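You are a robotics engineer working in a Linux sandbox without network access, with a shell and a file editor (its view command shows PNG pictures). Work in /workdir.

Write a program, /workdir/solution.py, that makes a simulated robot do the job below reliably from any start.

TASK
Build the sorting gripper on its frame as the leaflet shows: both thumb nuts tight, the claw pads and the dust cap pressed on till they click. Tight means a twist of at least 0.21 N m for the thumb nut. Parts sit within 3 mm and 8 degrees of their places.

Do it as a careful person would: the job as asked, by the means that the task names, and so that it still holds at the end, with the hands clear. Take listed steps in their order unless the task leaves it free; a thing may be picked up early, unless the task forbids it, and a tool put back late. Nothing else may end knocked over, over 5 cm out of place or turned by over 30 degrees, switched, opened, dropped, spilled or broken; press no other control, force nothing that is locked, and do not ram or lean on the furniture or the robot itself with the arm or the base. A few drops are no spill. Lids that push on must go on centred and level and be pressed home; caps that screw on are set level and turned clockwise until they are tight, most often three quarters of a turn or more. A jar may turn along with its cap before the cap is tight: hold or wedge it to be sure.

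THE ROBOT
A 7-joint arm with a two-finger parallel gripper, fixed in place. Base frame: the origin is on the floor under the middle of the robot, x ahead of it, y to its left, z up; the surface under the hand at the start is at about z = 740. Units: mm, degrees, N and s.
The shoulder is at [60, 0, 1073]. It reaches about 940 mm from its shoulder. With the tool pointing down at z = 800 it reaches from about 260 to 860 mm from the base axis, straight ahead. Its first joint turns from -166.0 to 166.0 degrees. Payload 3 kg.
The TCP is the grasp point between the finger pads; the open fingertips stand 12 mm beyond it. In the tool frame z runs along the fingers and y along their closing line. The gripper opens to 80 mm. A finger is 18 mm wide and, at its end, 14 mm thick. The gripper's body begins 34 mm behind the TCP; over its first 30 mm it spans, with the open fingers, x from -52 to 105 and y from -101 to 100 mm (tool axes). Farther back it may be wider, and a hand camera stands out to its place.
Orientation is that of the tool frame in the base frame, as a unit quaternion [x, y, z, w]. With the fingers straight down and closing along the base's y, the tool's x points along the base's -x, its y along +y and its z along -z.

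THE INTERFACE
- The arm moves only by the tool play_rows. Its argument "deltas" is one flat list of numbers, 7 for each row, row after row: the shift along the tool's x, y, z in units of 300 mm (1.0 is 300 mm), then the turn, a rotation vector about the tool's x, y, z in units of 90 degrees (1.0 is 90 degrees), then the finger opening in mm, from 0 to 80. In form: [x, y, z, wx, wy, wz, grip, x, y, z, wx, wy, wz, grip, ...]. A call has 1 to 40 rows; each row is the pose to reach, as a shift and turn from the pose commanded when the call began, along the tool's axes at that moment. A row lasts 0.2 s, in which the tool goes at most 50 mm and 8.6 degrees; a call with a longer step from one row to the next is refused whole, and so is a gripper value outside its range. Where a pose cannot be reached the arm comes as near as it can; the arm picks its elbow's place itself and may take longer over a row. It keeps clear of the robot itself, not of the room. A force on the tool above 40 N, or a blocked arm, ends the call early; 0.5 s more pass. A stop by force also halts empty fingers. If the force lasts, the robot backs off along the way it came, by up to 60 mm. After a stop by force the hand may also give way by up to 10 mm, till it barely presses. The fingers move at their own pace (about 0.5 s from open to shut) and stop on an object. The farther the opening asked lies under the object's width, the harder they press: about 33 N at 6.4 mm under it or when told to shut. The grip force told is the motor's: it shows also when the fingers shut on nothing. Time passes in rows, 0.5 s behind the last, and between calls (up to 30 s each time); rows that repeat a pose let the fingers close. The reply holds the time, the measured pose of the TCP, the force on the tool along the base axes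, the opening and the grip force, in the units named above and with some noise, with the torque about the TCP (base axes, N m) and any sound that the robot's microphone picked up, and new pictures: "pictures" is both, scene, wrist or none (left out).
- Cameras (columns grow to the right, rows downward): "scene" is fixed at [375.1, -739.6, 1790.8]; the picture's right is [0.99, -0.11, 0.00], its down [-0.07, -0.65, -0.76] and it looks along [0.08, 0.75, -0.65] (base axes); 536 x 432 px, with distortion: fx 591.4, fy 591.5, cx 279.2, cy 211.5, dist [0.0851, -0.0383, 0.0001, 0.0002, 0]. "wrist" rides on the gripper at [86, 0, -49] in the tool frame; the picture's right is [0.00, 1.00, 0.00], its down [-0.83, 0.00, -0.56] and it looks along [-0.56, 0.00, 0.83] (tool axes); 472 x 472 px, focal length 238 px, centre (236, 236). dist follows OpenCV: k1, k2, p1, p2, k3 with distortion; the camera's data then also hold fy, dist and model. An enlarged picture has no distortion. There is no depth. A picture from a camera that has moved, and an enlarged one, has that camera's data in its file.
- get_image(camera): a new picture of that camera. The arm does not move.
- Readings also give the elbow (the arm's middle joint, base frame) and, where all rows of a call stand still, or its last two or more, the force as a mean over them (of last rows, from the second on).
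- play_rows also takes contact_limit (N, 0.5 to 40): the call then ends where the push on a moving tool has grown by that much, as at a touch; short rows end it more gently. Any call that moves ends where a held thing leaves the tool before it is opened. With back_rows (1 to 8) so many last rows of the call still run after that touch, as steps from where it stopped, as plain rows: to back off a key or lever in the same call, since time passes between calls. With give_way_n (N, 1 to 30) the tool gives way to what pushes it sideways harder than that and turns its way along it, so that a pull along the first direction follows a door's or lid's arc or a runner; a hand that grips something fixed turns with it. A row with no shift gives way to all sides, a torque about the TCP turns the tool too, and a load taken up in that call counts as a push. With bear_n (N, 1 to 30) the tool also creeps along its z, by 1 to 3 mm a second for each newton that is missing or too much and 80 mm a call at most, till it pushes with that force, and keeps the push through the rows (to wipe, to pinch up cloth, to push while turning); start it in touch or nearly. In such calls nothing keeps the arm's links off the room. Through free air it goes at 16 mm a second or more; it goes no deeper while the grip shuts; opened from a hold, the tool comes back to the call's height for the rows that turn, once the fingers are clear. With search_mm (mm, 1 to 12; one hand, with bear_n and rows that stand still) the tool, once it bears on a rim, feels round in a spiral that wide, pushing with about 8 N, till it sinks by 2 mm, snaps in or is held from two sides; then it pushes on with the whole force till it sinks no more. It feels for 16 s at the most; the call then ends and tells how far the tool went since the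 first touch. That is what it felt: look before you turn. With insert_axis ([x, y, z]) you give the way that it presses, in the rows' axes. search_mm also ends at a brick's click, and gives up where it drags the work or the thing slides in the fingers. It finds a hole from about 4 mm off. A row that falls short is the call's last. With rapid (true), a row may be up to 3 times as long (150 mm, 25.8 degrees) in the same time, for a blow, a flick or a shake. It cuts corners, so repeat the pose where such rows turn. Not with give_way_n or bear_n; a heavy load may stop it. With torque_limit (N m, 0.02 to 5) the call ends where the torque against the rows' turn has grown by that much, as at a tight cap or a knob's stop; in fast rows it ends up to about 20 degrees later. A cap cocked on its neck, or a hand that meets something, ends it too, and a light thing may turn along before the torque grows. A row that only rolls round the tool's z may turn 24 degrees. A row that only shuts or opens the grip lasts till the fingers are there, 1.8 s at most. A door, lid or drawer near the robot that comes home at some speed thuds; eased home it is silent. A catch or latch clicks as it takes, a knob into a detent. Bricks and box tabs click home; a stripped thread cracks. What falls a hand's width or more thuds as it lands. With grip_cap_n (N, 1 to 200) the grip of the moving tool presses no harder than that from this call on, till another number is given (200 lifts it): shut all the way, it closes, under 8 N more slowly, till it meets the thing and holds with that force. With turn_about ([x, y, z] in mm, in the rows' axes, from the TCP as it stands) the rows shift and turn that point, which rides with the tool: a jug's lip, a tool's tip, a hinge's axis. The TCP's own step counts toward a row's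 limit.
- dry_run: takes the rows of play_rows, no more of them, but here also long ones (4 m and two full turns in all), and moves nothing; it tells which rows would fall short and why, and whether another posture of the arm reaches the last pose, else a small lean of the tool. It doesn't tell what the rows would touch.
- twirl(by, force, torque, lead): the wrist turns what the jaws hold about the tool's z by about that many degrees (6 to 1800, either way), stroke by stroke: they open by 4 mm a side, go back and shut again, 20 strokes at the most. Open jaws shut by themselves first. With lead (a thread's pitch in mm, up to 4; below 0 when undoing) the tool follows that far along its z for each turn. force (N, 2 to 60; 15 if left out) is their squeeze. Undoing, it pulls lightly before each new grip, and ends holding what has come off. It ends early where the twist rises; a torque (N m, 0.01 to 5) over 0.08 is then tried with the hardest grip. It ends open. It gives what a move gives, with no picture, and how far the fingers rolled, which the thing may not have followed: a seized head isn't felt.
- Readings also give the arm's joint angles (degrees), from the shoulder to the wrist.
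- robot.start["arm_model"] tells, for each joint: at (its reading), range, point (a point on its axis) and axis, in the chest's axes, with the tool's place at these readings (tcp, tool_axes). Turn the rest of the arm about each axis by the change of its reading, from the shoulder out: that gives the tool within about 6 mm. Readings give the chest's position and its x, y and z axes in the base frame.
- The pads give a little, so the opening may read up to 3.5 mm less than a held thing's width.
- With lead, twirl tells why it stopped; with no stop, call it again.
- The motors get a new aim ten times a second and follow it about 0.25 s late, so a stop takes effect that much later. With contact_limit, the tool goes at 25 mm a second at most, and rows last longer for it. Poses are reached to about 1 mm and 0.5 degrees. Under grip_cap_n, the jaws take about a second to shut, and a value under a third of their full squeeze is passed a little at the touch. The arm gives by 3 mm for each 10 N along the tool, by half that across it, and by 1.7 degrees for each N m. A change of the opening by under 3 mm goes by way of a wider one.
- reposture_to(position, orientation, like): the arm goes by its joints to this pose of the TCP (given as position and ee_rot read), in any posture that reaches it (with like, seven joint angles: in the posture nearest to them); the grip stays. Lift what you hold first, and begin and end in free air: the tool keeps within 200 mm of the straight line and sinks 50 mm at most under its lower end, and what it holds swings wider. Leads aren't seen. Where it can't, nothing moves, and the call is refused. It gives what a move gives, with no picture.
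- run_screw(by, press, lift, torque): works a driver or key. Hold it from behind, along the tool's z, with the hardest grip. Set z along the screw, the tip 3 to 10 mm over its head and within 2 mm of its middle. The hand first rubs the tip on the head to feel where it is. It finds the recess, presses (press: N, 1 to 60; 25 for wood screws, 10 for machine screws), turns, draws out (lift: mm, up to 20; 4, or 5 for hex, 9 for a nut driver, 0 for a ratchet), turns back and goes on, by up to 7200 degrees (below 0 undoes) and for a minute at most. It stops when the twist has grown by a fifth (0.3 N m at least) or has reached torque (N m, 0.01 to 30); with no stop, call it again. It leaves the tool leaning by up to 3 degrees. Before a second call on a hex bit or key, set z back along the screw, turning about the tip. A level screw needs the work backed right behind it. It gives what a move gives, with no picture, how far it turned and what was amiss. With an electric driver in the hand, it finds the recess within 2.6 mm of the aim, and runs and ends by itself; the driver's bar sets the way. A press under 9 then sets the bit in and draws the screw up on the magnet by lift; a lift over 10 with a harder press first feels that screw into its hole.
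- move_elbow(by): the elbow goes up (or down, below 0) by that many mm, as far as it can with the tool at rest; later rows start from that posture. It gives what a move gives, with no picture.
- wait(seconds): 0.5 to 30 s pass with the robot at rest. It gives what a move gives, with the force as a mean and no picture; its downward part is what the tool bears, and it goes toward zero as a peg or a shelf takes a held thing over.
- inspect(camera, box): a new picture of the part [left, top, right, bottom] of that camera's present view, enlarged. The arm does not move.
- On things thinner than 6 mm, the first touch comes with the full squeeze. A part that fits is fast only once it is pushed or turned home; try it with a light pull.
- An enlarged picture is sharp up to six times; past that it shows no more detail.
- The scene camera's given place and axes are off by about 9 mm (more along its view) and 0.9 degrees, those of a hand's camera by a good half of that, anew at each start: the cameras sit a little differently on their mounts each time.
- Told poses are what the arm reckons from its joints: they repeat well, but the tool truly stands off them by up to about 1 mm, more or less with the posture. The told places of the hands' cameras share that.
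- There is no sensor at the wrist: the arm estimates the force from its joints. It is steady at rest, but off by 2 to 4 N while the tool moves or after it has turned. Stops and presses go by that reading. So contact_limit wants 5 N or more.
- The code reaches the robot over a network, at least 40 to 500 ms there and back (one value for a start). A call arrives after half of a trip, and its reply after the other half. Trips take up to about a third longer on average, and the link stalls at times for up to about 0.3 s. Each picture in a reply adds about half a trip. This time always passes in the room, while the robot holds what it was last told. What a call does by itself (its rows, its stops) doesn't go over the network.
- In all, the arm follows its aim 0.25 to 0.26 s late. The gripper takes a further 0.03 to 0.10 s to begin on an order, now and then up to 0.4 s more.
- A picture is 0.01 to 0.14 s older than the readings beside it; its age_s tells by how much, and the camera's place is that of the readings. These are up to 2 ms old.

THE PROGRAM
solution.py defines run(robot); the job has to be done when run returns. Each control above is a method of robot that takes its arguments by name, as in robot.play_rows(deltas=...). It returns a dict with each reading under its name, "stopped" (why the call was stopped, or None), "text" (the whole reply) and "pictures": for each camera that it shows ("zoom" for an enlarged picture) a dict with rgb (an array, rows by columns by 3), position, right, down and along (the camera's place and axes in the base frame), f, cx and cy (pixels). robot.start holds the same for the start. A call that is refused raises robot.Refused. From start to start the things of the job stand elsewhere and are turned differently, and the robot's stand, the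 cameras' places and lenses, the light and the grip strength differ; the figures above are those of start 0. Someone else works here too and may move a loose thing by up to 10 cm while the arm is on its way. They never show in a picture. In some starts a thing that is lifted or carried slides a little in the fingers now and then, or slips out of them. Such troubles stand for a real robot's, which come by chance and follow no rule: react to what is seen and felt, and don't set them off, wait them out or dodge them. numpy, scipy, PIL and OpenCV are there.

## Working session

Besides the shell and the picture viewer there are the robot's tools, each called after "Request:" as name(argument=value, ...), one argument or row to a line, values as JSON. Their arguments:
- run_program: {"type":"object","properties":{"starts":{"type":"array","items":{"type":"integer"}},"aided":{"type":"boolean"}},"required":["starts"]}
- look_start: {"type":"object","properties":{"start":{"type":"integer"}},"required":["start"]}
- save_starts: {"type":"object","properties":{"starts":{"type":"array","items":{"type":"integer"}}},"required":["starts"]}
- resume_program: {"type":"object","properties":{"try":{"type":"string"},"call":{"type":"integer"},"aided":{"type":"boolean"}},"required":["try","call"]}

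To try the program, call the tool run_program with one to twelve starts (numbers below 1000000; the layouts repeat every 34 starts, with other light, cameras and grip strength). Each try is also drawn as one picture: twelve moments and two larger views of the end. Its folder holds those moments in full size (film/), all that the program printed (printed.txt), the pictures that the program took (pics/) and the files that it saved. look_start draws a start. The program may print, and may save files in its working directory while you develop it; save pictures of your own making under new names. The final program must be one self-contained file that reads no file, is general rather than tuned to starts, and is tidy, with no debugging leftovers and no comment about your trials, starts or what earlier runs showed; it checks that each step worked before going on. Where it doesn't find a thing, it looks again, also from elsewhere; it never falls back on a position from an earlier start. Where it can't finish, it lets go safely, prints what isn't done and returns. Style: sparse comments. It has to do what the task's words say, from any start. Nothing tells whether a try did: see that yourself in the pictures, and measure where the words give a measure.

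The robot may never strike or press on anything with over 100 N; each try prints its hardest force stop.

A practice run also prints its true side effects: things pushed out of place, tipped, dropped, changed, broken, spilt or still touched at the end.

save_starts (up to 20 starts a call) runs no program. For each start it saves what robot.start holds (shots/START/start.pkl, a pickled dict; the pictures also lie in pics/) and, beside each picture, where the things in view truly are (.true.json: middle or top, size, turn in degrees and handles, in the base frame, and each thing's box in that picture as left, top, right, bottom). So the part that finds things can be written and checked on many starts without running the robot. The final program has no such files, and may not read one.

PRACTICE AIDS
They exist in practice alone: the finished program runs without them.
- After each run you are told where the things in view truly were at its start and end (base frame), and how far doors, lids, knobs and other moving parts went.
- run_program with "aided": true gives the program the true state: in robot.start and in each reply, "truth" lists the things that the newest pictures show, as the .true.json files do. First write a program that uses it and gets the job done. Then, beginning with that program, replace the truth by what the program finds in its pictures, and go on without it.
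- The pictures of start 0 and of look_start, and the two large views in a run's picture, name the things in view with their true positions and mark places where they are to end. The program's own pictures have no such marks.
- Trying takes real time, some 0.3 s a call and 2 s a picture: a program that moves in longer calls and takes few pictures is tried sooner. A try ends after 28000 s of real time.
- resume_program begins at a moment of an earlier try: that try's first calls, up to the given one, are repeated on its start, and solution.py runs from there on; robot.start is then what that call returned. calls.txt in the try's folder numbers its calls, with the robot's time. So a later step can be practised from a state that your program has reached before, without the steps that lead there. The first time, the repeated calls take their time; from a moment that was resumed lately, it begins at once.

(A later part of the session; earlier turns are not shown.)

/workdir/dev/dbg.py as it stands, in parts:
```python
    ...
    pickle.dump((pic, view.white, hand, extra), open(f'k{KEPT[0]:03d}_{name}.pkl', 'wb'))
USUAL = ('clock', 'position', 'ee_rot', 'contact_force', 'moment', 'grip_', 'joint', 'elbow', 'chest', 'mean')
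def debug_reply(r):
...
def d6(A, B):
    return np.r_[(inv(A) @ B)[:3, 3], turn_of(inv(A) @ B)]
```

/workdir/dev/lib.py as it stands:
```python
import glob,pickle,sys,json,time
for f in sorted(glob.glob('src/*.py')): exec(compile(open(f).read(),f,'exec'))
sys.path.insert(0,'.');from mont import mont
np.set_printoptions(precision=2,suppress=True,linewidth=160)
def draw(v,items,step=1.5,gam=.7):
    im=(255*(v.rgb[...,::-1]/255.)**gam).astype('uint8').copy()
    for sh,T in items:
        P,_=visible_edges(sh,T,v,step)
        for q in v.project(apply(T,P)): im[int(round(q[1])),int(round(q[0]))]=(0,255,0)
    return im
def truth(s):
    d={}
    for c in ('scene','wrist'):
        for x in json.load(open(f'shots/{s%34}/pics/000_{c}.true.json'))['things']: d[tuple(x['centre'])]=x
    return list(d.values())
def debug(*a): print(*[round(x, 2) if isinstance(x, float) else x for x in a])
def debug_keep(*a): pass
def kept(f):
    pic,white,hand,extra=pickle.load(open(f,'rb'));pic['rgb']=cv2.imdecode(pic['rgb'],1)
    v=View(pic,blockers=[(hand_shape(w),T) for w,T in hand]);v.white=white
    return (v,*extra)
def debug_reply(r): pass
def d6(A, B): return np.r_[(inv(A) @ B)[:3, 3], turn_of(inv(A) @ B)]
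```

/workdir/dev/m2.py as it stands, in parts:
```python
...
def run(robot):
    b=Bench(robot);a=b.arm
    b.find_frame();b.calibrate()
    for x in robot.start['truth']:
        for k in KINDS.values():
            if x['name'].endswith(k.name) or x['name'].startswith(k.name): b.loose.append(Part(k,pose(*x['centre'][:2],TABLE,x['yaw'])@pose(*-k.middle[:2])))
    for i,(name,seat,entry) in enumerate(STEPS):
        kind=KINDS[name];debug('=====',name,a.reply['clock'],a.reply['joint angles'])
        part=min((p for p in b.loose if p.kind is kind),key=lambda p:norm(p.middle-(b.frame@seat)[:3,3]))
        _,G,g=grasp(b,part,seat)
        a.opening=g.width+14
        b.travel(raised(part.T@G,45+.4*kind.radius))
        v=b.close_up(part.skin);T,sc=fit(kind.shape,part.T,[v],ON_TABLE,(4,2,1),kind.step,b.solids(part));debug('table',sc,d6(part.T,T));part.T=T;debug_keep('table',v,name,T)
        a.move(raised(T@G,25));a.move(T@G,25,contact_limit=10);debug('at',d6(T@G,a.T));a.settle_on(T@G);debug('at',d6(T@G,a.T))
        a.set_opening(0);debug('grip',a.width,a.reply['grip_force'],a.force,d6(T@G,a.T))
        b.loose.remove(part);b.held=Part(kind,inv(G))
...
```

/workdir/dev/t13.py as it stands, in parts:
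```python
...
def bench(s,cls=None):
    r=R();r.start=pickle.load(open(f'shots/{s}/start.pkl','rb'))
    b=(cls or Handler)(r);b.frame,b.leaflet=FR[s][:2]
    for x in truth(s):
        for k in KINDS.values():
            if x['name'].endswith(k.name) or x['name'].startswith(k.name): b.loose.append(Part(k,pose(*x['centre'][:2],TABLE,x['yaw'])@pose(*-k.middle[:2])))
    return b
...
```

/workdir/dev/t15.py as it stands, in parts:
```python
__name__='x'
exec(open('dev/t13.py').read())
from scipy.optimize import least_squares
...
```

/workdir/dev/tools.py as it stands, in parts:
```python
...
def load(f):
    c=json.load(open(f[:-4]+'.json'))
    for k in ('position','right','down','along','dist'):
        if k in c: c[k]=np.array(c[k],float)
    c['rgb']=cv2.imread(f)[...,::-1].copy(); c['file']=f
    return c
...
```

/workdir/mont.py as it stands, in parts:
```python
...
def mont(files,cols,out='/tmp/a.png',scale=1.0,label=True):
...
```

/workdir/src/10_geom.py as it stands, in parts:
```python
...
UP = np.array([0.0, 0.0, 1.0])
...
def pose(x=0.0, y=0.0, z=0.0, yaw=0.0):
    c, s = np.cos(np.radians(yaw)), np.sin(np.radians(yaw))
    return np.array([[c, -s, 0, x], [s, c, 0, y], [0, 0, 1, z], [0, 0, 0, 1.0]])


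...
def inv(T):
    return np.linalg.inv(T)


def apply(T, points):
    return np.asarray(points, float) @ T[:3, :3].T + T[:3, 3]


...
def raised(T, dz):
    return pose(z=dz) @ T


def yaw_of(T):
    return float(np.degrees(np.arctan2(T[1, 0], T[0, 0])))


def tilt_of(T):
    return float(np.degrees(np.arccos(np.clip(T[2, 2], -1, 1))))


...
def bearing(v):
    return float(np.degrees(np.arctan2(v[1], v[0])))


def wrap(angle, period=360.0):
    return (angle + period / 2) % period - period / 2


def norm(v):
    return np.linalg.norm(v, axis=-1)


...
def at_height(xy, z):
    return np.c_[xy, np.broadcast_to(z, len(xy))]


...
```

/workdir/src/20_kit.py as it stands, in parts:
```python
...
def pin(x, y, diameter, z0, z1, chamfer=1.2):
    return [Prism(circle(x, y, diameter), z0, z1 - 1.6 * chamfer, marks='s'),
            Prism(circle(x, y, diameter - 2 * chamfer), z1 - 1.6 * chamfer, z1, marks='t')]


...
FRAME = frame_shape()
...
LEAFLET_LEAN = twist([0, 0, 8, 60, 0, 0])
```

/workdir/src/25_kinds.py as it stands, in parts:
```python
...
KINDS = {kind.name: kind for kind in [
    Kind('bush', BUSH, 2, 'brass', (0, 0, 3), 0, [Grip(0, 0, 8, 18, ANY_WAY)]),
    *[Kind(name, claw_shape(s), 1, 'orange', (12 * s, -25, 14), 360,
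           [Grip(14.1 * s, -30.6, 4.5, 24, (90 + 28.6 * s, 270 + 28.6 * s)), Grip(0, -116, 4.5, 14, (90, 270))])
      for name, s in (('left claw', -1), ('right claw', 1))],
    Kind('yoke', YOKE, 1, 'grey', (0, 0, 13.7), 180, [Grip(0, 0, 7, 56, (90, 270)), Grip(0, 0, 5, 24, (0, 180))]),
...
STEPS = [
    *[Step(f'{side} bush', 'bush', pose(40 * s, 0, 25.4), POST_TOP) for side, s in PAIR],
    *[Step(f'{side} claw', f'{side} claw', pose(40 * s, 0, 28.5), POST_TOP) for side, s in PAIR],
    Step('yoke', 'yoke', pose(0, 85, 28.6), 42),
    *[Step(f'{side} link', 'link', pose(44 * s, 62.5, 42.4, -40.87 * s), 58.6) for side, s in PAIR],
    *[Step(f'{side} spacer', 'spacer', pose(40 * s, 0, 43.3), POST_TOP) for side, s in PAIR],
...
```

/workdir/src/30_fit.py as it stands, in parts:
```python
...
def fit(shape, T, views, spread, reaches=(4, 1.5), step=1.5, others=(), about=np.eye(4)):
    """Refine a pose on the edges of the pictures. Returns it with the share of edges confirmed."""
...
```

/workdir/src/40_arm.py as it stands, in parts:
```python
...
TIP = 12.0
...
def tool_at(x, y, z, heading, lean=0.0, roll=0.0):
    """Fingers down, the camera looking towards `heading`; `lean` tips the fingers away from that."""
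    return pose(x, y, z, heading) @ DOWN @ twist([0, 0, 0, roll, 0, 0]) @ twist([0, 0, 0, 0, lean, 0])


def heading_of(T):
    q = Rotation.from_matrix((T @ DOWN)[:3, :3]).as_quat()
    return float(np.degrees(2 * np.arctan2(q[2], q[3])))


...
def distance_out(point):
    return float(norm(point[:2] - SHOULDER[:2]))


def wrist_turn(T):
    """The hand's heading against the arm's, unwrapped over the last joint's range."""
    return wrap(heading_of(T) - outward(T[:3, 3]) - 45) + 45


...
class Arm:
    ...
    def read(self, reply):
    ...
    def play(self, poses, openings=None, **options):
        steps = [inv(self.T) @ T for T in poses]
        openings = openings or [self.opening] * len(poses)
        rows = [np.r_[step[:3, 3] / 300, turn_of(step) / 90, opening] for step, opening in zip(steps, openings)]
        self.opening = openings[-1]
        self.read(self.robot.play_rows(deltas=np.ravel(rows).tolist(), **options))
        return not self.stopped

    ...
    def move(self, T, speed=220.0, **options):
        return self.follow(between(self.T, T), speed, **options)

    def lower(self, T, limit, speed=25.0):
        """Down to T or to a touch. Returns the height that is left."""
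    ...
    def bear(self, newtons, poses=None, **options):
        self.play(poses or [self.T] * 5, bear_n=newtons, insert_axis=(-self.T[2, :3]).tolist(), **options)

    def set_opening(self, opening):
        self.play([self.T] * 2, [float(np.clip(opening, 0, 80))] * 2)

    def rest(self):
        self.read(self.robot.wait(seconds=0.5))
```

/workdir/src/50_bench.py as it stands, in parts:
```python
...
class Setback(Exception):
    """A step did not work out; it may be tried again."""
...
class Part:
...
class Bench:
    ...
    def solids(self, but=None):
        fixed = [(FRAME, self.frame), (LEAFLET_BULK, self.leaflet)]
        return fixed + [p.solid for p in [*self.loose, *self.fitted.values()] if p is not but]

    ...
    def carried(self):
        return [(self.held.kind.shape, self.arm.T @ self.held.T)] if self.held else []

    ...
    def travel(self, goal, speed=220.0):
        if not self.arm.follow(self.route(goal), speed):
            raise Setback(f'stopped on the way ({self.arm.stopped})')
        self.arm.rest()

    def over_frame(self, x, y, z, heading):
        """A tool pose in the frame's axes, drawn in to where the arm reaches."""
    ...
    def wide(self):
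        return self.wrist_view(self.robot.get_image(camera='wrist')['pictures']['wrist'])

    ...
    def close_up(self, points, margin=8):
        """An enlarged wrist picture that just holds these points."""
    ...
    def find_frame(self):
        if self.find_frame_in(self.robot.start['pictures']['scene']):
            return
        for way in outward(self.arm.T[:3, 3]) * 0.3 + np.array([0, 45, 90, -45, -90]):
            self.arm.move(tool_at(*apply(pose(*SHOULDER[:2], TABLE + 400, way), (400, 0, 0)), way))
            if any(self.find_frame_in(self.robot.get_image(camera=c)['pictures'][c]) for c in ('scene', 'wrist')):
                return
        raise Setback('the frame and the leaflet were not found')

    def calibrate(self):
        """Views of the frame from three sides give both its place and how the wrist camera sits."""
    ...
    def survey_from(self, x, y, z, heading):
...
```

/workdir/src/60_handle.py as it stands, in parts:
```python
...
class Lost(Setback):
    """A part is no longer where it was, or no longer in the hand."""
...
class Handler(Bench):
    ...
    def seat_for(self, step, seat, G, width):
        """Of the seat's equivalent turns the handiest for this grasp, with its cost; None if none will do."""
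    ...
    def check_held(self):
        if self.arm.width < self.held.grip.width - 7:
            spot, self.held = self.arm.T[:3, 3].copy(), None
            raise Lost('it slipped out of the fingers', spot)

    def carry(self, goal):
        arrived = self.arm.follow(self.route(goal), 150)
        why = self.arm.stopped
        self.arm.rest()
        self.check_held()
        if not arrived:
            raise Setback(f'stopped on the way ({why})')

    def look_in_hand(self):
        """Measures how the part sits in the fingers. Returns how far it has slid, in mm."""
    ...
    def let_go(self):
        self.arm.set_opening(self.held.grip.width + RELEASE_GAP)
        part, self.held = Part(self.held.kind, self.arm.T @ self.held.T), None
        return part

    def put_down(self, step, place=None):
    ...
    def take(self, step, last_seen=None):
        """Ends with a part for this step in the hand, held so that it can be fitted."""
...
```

View /tmp/a.png

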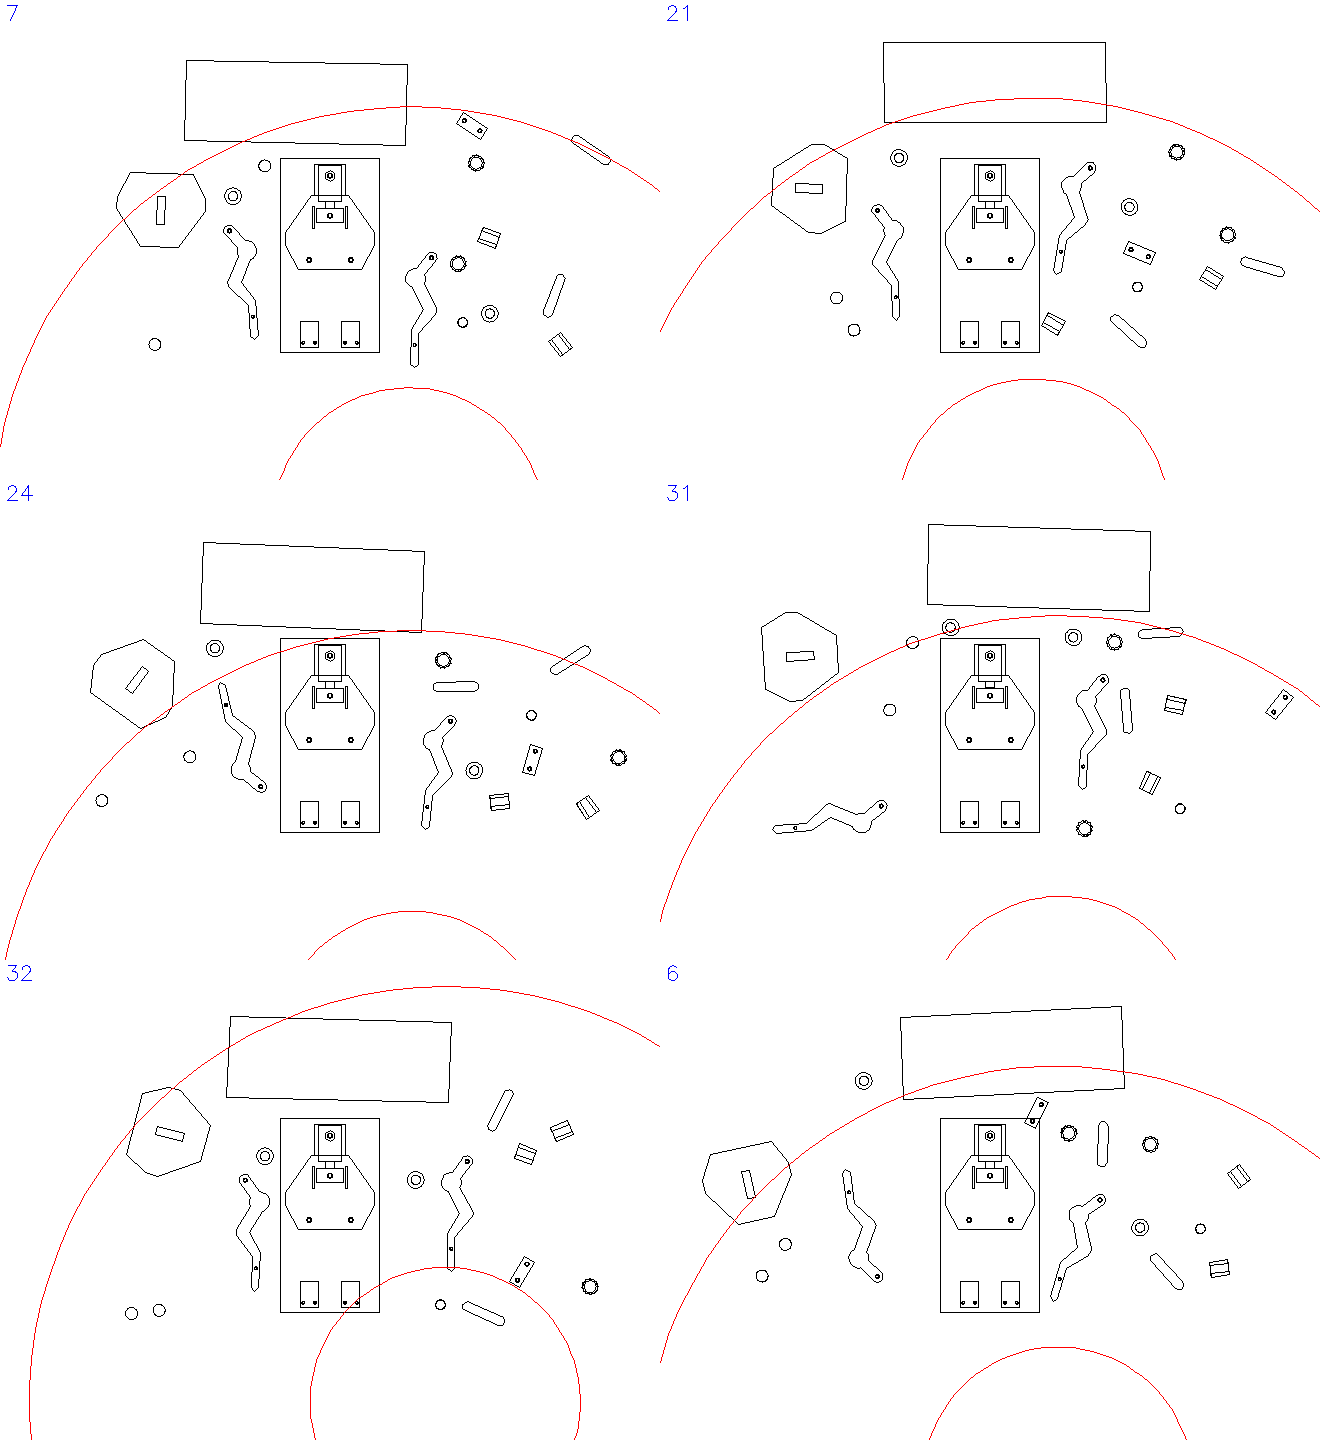

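```bash
cd /workdir && cat > /tmp/70_build.py <<'E'


# ---------------------------------------------------------------- assembling

PITCH = 1.5
THREAD_START = 8.0
STROKE = 150.0
TIGHT = 0.21
CLICK_ON = ('pad', 'cap')


class Builder(Handler):
    def seat_of(self, step):
        """Where the part belongs; a link follows the yoke's pin."""
        if step.kind.name != 'link':
            return self.frame @ step.seat
        s = np.sign(step.seat[0, 3])
        turn = wrap(yaw_of(inv(self.frame) @ self.fitted['yoke'].T), 180)
        a, b = np.array([70 * s, 40]), apply(pose(0, 85, 0, turn), (18 * s, 0, 0))[:2]
        return self.frame @ pose(*(a + b) / 2, step.seat[2, 3], bearing(b - a))

    def frame_offset(self):
        """Where the frame appears from the present pose, against where it is taken to be."""
        others = [p.solid for p in self.fitted.values()] + self.carried()
        T, score = fit(FRAME, self.frame, [self.wide()], (1, 1, 0.5, 0, 0, 0.3), (2, 1), 2, others)
        debug('frame', score, d6(self.frame, T))
        return T @ inv(self.frame) if score > 0.55 else np.eye(4)

    def insert(self, step):
        """Lowers the held part onto its seat, feeling for the hole where it rests on a rim."""
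        arm, held, name = self.arm, self.held, step.kind.name
        allowed = 1.6 + THREAD_START * (name == 'nut')
        for _ in range(4):
            choice = self.seat_for(step, self.seat_of(step), inv(held.T), held.grip.width, 0.2)
            if not choice:
                raise Setback('it has slid too far in the fingers')
            self.carry(raised(choice[0] @ inv(held.T), step.drop + 12))
            if self.look_in_hand() > 3:
                continue
            seat = self.frame_offset() @ choice[0]
            goal = seat @ inv(held.T)
            arm.move(raised(goal, step.drop + 6), 30)
            arm.move(raised(goal, step.drop + 2), 20)
            left = arm.lower(raised(goal, -1), 6, 12) - 1
            debug('in', d6(goal, arm.T))
            for newtons in (22, 30, 30) if name in CLICK_ON else (8, 8, 8):
                self.check_held()
                if self.clicked() if name in CLICK_ON else left < allowed:
                    break
                arm.bear(newtons, search_mm=3)
                left, before = arm.height - goal[2, 3], left
                debug('search', d6(goal, arm.T))
                if left > allowed:
                    left = arm.lower(raised(arm.T, -left - 1), 6, 12) - 1
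                if left > max(allowed, before - 1):
                    break
            self.check_held()
            if left < allowed and (name != 'nut' or self.start_thread()):
                return seat
            arm.move(raised(arm.T, goal[2, 3] + step.drop + 12 - arm.height), 50)
        raise Setback('it would not go onto its seat')

    def clicked(self):
        return 'snap' in self.arm.heard or 'click' in self.arm.heard

    def start_thread(self):
        """Turns the nut on under a light push, then tries it with a light pull."""
        arm = self.arm
        axis = pose(*(arm.T @ self.held.T)[:3, 3])
        arm.bear(8, [axis @ pose(yaw=-a) @ inv(axis) @ arm.T for a in np.linspace(0, STROKE, 21)])
        before = arm.height
        arm.move(raised(arm.T, 5.5), 15)
        debug('pull', arm.height - before, arm.reply['contact_force'])
        return arm.height - before < 1.5

    def regrip_nut(self, centre, turn):
        """Opens, winds the wrist back by whole lobes to about this turn, and shuts again."""
        arm, grip = self.arm, KINDS['nut'].grips[0]
        back = 30 * round((turn - wrist_turn(arm.T)) / 30)
        level = tool_at(*centre + UP * (grip.tip + TIP), heading_of(arm.T))
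        poses = [level] * 2 + [level @ pose(yaw=-a) for a in np.linspace(0, back, abs(back) // 22 + 2)]
        arm.play(poses + [poses[-1]] * 2, [grip.width + RELEASE_GAP] * (len(poses) + 1) + [0.0])

    def wring(self):
        """Turns on in small steps with the hardest grip. Returns the twist that the nut withstood."""
        arm, readings = self.arm, []
        for _ in range(13):
            arm.play([arm.T @ pose(yaw=3)])
            readings.append(arm.torque)
            if sum(readings[-3:]) > 3 * 0.45:
                break
        arm.set_opening(KINDS['nut'].grips[0].width + RELEASE_GAP)
        idle = []
        for _ in range(4):
            arm.rest()
            idle.append(arm.torque)
        debug('wring', np.array(readings), np.array(idle))
        return np.convolve(readings, np.ones(3) / 3).max() - np.mean(idle)

    def screw_down(self, seat):
        arm, gap = self.arm, THREAD_START
        sink = PITCH * STROKE / 360
        for _ in range(22):
            gap -= sink
            self.regrip_nut(seat[:3, 3] + UP * max(gap, 0), 45 + STROKE / 2)
            rows = [arm.T @ pose(0, 0, sink * t * (gap > 0), STROKE * t) for t in np.linspace(0, 1, 9)[1:]]
            free = arm.play(rows, torque_limit=0.3)
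            debug('stroke', round(gap, 1), d6(seat, arm.T)[:3], round(wrist_turn(arm.T)), arm.width, arm.torque, arm.reply['contact_force'])
            if arm.width < 26:
                raise Lost('the nut came off its post', seat[:3, 3])
            if gap < (-1 if free else 2.5):
                self.regrip_nut(seat[:3, 3], 65)
                if self.wring() > TIGHT + 0.07:
                    return
        raise Lost('the nut did not get tight', seat[:3, 3])

    def check_seated(self, step, seat):
        self.arm.move(raised(self.arm.T, 55), 100)
        self.arm.rest()
        part = Part(step.kind, seat)
        view = self.close_up(part.skin, 12)
        turns = (0, 10, 20) if step.kind.name == 'nut' else (0,)
        part.T, score = max((fit(step.kind.shape, seat @ pose(yaw=a), [view], (1, 1, 3, 1, 1, 5), (4, 2, 1),
                                 step.kind.step, self.solids()) for a in turns), key=lambda f: f[1])
        debug('placed', score, d6(seat, part.T))
        debug_keep('placed', view, step.kind.name, part.T)
        off = norm(part.middle - apply(seat, step.kind.middle))
        if score < 0.55 or off > 2.5 or tilt_of(part.T) > 5:
            raise Lost('it is not seen on its seat', part.middle)
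        if step.kind.name in CLICK_ON and not self.clicked():
            raise Lost('it did not click', part.middle)
        self.fitted[step.name] = part

    def assemble(self, step):
        last_seen = None
        for _ in range(6):
            debug('=====', step.name, self.arm.reply['clock'], self.arm.reply['joint angles'])
            try:
                if self.held:
                    self.put_down(step)
                self.take(step, last_seen)
                self.arm.heard = ''
                seat = self.insert(step)
                self.let_go()
                if step.kind.name == 'nut':
                    self.screw_down(seat)
                self.check_seated(step, seat)
                return
            except Setback as setback:
                print(f'{step.name}: {setback}')
                last_seen = getattr(setback, 'spot', None)
                if 'not found' in str(setback): break
        raise Setback(f'gave up on the {step.name}')

    def withdraw(self):
        if self.held:
            self.put_down(None)
        self.travel(self.over_frame(0, -70, 260, 90))


def run(robot):
    builder = Builder(robot)
    try:
        builder.find_frame()
        builder.calibrate()
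        for station in STATIONS[:2]:
            builder.survey_from(*station)
        for step in STEPS:
            builder.assemble(step)
    except Setback as setback:
        print(f'Stopped: {setback}')
    try:
        builder.withdraw()
    except Setback as setback:
        print(f'The hand could not withdraw: {setback}')
    missing = [step.name for step in STEPS if step.name not in builder.fitted]
    print('Not done: ' + ', '.join(missing) if missing else 'The gripper is built.')
E
sleep 200; cat /tmp/bash_jobs.1000/924a3d77d98b/stdout; top -b -n1 | head -12
```

```text
1 0.13 [553.73 161.64] [553.45 146.63] -89.96389922160661
6 0.16 [566.93 119.15] [606.66 146.79] -90.07382611776403
7 0.13 [565.86 149.94] [554.07 149.32] -89.92133439044797
21 0.12 [549.85  78.22] [554.87  99.48] -89.89155227606727
22 0.15 [536.13 151.28] [553.84 150.3 ] -89.95117116939295
32 0.2 [410.65 222.7 ] [405.02 198.38] -90.22410689963684
top - 23:19:36 up  2:10,  0 users,  load average: 1.05, 1.04, 0.82
Tasks: 84 total, 2 running, 82 sleep, 0 d-sleep, 0 stopped, 0 zombie
%Cpu(s): 47.6 us,  2.4 sy,  0.0 ni, 50.0 id,  0.0 wa,  0.0 hi,  0.0 si,  0.0 st 
MiB Mem :   3984.7 total,   3771.6 free,    285.5 used,    102.7 buff/cache     
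MiB Swap:      0.0 total,      0.0 free,      0.0 used.   3699.3 avail Mem 

  PID USER      PR  NI    VIRT    RES    SHR S  %CPU  %MEM     TIME+ COMMAND
 2506 agent     20   0  476948  89064  45536 R  98.9   2.2  11:47.06 python3.13
    1 root      10 -10   65100  12856   9956 S   0.0   0.3   0:23.47 process_a+
    2 root      20   0       0      0      0 S   0.0   0.0   0:00.00 kthreadd
    3 root      20   0       0      0      0 S   0.0   0.0   0:00.00 pool_work+
    4 root       0 -20       0      0      0 I   0.0   0.0   0:00.00 kworker/R+
```

```bash
cd /workdir && kill -INT 2506; sleep 2; kill 2506; sleep 8; cat /tmp/bash_jobs.1000/924a3d77d98b/stdout | tail -n +7; ls runs; for r in runs/00[4-8]*; do echo $r; grep -i -E "posture|short" $r/printed.txt | cut -c1-420 | awk 'NR%9==1' | head -4; done; python3 -c "
import pickle
s=pickle.load(open('shots/32/start.pkl','rb'));print(s['arm_model'])"
```

```text
0 15 9 ['right pad r761 lean0 grip1 mv22/0']
1 15 11 ['(right claw rev)', 'left link r716 lean0 grip4 mv43/0', '(cover rev)']
2 15 10 ['cover r883 lean27 grip1 mv128/-0', 'right pad r779 lean0 grip1 mv46/0']
5 15 9 ['left bush r806 lean12 grip0 mv113/0', 'cover r804 lean12 grip0 mv49/0', 'left nut r810 lean12 grip0 mv56/0', 'right nut r816 lean12 grip0 mv66/25']
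6 15 9 ['left bush r857 lean27 grip0 mv101/0', 'yoke r711 lean12 grip0 mv32/0', 'cover r826 lean12 grip2 mv78/0']
7 15 9 ['right link r798 lean0 grip4 mv47/0', 'right spacer r740 lean-20 grip0 mv30/0']
8 15 7 ['(cover rev)']
9 15 9 ['right link r833 lean12 grip4 mv82/-0', 'cover r818 lean-12 grip3 mv64/0']
10 15 9 ['right spacer r813 lean12 grip0 mv57/0']
11 15 8 ['(right claw rev)', 'FAIL yoke r771 yaw-out 92', 'cover r821 lean12 grip3 mv73/-0', '(cover rev)']
12 15 7 ['left bush r815 lean12 grip0 mv62/-0', 'cover r802 lean0 grip1 mv48/0']
13 15 10 ['left link r599 lean0 grip1 mv14/-0']
14 15 7 ['left link r804 lean0 grip1 mv53/0']
15 15 8 ['right claw r535 lean0 grip0 mv24/25', 'cap r805 lean-12 grip0 mv45/-0']
16 15 7 ['cover r810 lean12 grip3 mv57/0', 'left pad r799 lean12 grip1 mv45/-0']
17 15 9 ['cover r840 lean12 grip1 mv86/0']
18 15 10 ['right claw r484 lean0 grip0 mv24/25', 'yoke r789 lean-12 grip0 mv89/0']
19 15 10 ['cover r853 lean-27 grip2 mv99/0', '(cover rev)']
20 15 11 ['left bush r805 lean12 grip0 mv50/0', 'right pad r481 lean12 grip1 mv24/0']
23 15 7 ['right bush r835 lean-20 grip0 mv123/-0', '(left claw rev)']
24 15 8 ['left bush r855 lean27 grip0 mv107/-0', 'left link r803 lean0 grip2 mv52/0', 'FAIL cover r880 yaw-out -163']
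25 15 9 ['right claw r437 lean0 grip0 mv15/-25']
26 15 8 ['yoke r610 lean0 grip1 mv28/0', 'FAIL right nut r755 yaw-out 69']
27 15 10 ['left bush r875 lean34 grip0 mv146/-50', '(cover rev)']
28 15 8 ['cover r811 lean12 grip3 mv54/-0', '(cover rev)']
29 15 7 ['cover r882 lean27 grip1 mv129/-0']
31 15 8 ['left bush r805 lean12 grip0 mv64/0', 'FAIL left link r790 yaw-out 108', 'left spacer r800 lean12 grip0 mv51/0', 'FAIL cover r879 yaw-out 148']
003_start8
004_start8
005_start8
006_start8
007_start32
008_start1
008_start6
009_start22
010_start22
011_start22
012_start22
013_start22
014_start22
runs/004_start8
runs/005_start8
runs/006_start8
runs/007_start32
820 {'stopped': None, 'text': 'would fall short: row 1, 2 (row 1: the arm is stretched; short by 13.0 mm and 0.0 degrees; no clear posture reaches the last pose from here; it does with the tool turned by [0.0, -30.0, 0.0] degrees about the base axes)', 'would fall short': 'row 1, 2 (row 1: the arm is stretched; short by 13.0 mm and 0.0 degrees; no clear posture reaches the last pose from here; it does with the tool t
210 170 would fall short: row 2, 3, 4 (row 2: joint 4, 7 at its end (1 is at the shoulder); short by 64.0 mm and 0.0 degrees; another posture of the arm reaches the last pose)
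runs/008_start1
runs/008_start6
{'at': [64.02, -17.68, 0.33, 135.47, 0.11, 62.19, 64.28], 'range': [[-164.0, 164.0], [-99.0, 99.0], [-164.0, 164.0], [6.0, 174.0], [-164.0, 164.0], [-33.0, 179.0], [-209.0, 119.0]], 'point': [[60.0, 0.0, 0.0], [60.0, 0.0, 0.0], [18.0, -86.3, 301.1], [52.0, -15.4, 326.1], [215.9, 325.4, 220.1], [215.9, 325.4, 220.1], [254.1, 404.7, 113.1]], 'axis': [[0.0, 0.0, 1.0], [-0.899, 0.438, 0.0], [-0.133, -0.273, 0.9528], [-0.9013, 0.4331, -0.0017], [0.3839, 0.797, -0.4663], [-0.901, 0.4339, -0.0001], [0.0002, 0.0003, -1.0]], 'slides': [False, False, False, False, False, False, False], 'tcp': [254.2, 404.7, 13.1], 'tool_axes': [[-1.0, -0.0001, -0.0002], [-0.0001, 1.0, 0.0003], [0.0002, 0.0003, -1.0]]}bash: kill: (2506) - No such process
```

View /tmp/a.png

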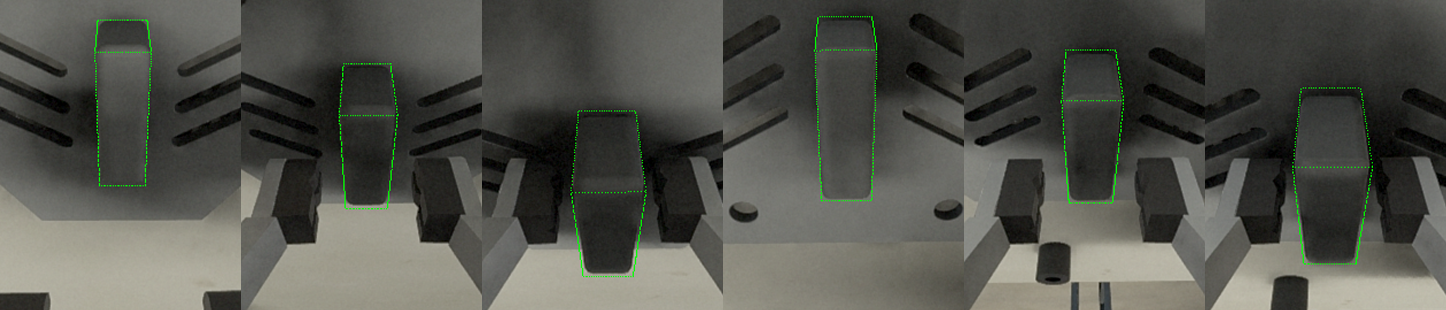

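```bash
cd /workdir && cat > dev/t17.py <<'E'
__name__='x'
exec(open('dev/t13.py').read())
ims=[]
for s,name,r in ((11,'yoke',771),(26,'nut',755),(31,'link',790),(7,'spacer',740),(6,'yoke',711),(20,'pad',481)):
    b=bench(s);p=min((p for p in b.loose if p.kind.name==name),key=lambda p:abs(distance_out(p.middle)-r))
    im=np.full((330,400,3),255,'uint8');Fi=inv(b.frame);c=apply(Fi,p.middle)[:2]
    P=lambda q:(np.array([200,165])+(apply(Fi,q)[...,:2]-c)*[1.2,-1.2]).astype('int32')
    for sh,T in b.solids():
        for pr in sh: cv2.polylines(im,[P(apply(T,at_height(pr.outline,pr.z1)))],True,(0,0,0))
    cv2.putText(im,str(s),(5,20),0,.7,(255,0,0));ims.append(im);print(s,c,apply(inv(b.leaflet@inv(LEAFLET_LEAN)),p.middle))
mont(ims,3)
E
python3 dev/t17.py; cut -c1-260 runs/007_start32/printed.txt | grep -v "^8[0-9][0-9] " | head -50
```

```text
11 [120.07 204.02] [226.33 -20.73   8.55]
26 [238.28 310.87] [243.16  69.55  -0.88]
31 [297.38 205.76] [203.68 -41.98  -5.15]
7 [-125.41  193.1 ] [-62.85 -34.69  -0.91]
6 [121.58 164.49] [ 74.16 -85.6    5.61]
20 [108.33 -80.7 ] [  47.69 -353.2     5.89]
780 {'stopped': None, 'text': 'every row is in reach', 'every row is in reach': '', 'truth': [{'name': 'flanged bush', 'centre': [533.0, 348.0, 749.0], 'size': [32.0, 32.0, 18.0], 'yaw': -176.0, 'tilt': 0, 'foot_top_z': [740.0, 758.0]}, {'name': 'left claw', '
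185 0 would fall short: row 2, 3, 4 (row 2: joint 4 at its end (1 is at the shoulder); short by 74.0 mm and 0.0 degrees; no clear posture reaches the last pose from here; it does with the tool turned by [0.0, 15.0, 0.0] degrees about the base axes)
185 -90 would fall short: row 2, 3, 4 (row 2: joint 4 at its end (1 is at the shoulder); short by 74.0 mm and 0.0 degrees; no clear posture reaches the last pose from here; it does with the tool turned by [0.0, 30.0, 0.0] degrees about the base axes)
185 90 would fall short: row 2, 3, 4 (row 2: joint 4 at its end (1 is at the shoulder); short by 74.0 mm and 0.0 degrees; no clear posture reaches the last pose from here; it does with the tool turned by [-21.0, 21.0, 0.0] degrees about the base axes)
185 170 would fall short: row 2, 3, 4 (row 2: joint 4, 7 at its end (1 is at the shoulder); short by 89.0 mm and 0.0 degrees; another posture of the arm reaches the last pose)
210 0 would fall short: row 2, 3, 4 (row 2: joint 4 at its end (1 is at the shoulder); short by 50.0 mm and 0.0 degrees; another posture of the arm reaches the last pose)
210 -90 would fall short: row 2, 3, 4 (row 2: joint 4 at its end (1 is at the shoulder); short by 50.0 mm and 0.0 degrees; another posture of the arm reaches the last pose)
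210 90 would fall short: row 2, 3, 4 (row 2: joint 4 at its end (1 is at the shoulder); short by 50.0 mm and 0.0 degrees; another posture of the arm reaches the last pose)
210 170 would fall short: row 2, 3, 4 (row 2: joint 4, 7 at its end (1 is at the shoulder); short by 64.0 mm and 0.0 degrees; another posture of the arm reaches the last pose)
240 0 would fall short: row 2, 3 (row 2: joint 4 at its end (1 is at the shoulder); short by 19.0 mm and 0.0 degrees; another posture of the arm reaches the last pose)
240 -90 would fall short: row 2, 3 (row 2: joint 4 at its end (1 is at the shoulder); short by 19.0 mm and 0.0 degrees; another posture of the arm reaches the last pose)
240 90 would fall short: row 2, 3 (row 2: joint 4 at its end (1 is at the shoulder); short by 19.0 mm and 0.0 degrees; another posture of the arm reaches the last pose)
240 170 would fall short: row 2, 3, 4 (row 2: the arm would meet the robot's body; short by 40.0 mm and 0.0 degrees; another posture of the arm reaches the last pose)
280 0 would fall short: row 3 (row 3: joint 4 at its end (1 is at the shoulder); short by 6.0 mm and 0.0 degrees; another posture of the arm reaches the last pose)
280 -90 every row is in reach
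280 90 would fall short: row 3 (row 3: joint 4 at its end (1 is at the shoulder); short by 6.0 mm and 0.0 degrees; another posture of the arm reaches the last pose)
280 170 would fall short: row 3, 4 (row 3: joint 4 at its end (1 is at the shoulder); short by 6.0 mm and 0.0 degrees; another posture of the arm reaches the last pose)
[-4.46251474e-17 -1.00000000e+00  1.44875148e-16]
[ 1.00000000e+00 -1.85902055e-16  1.44875148e-16]
```

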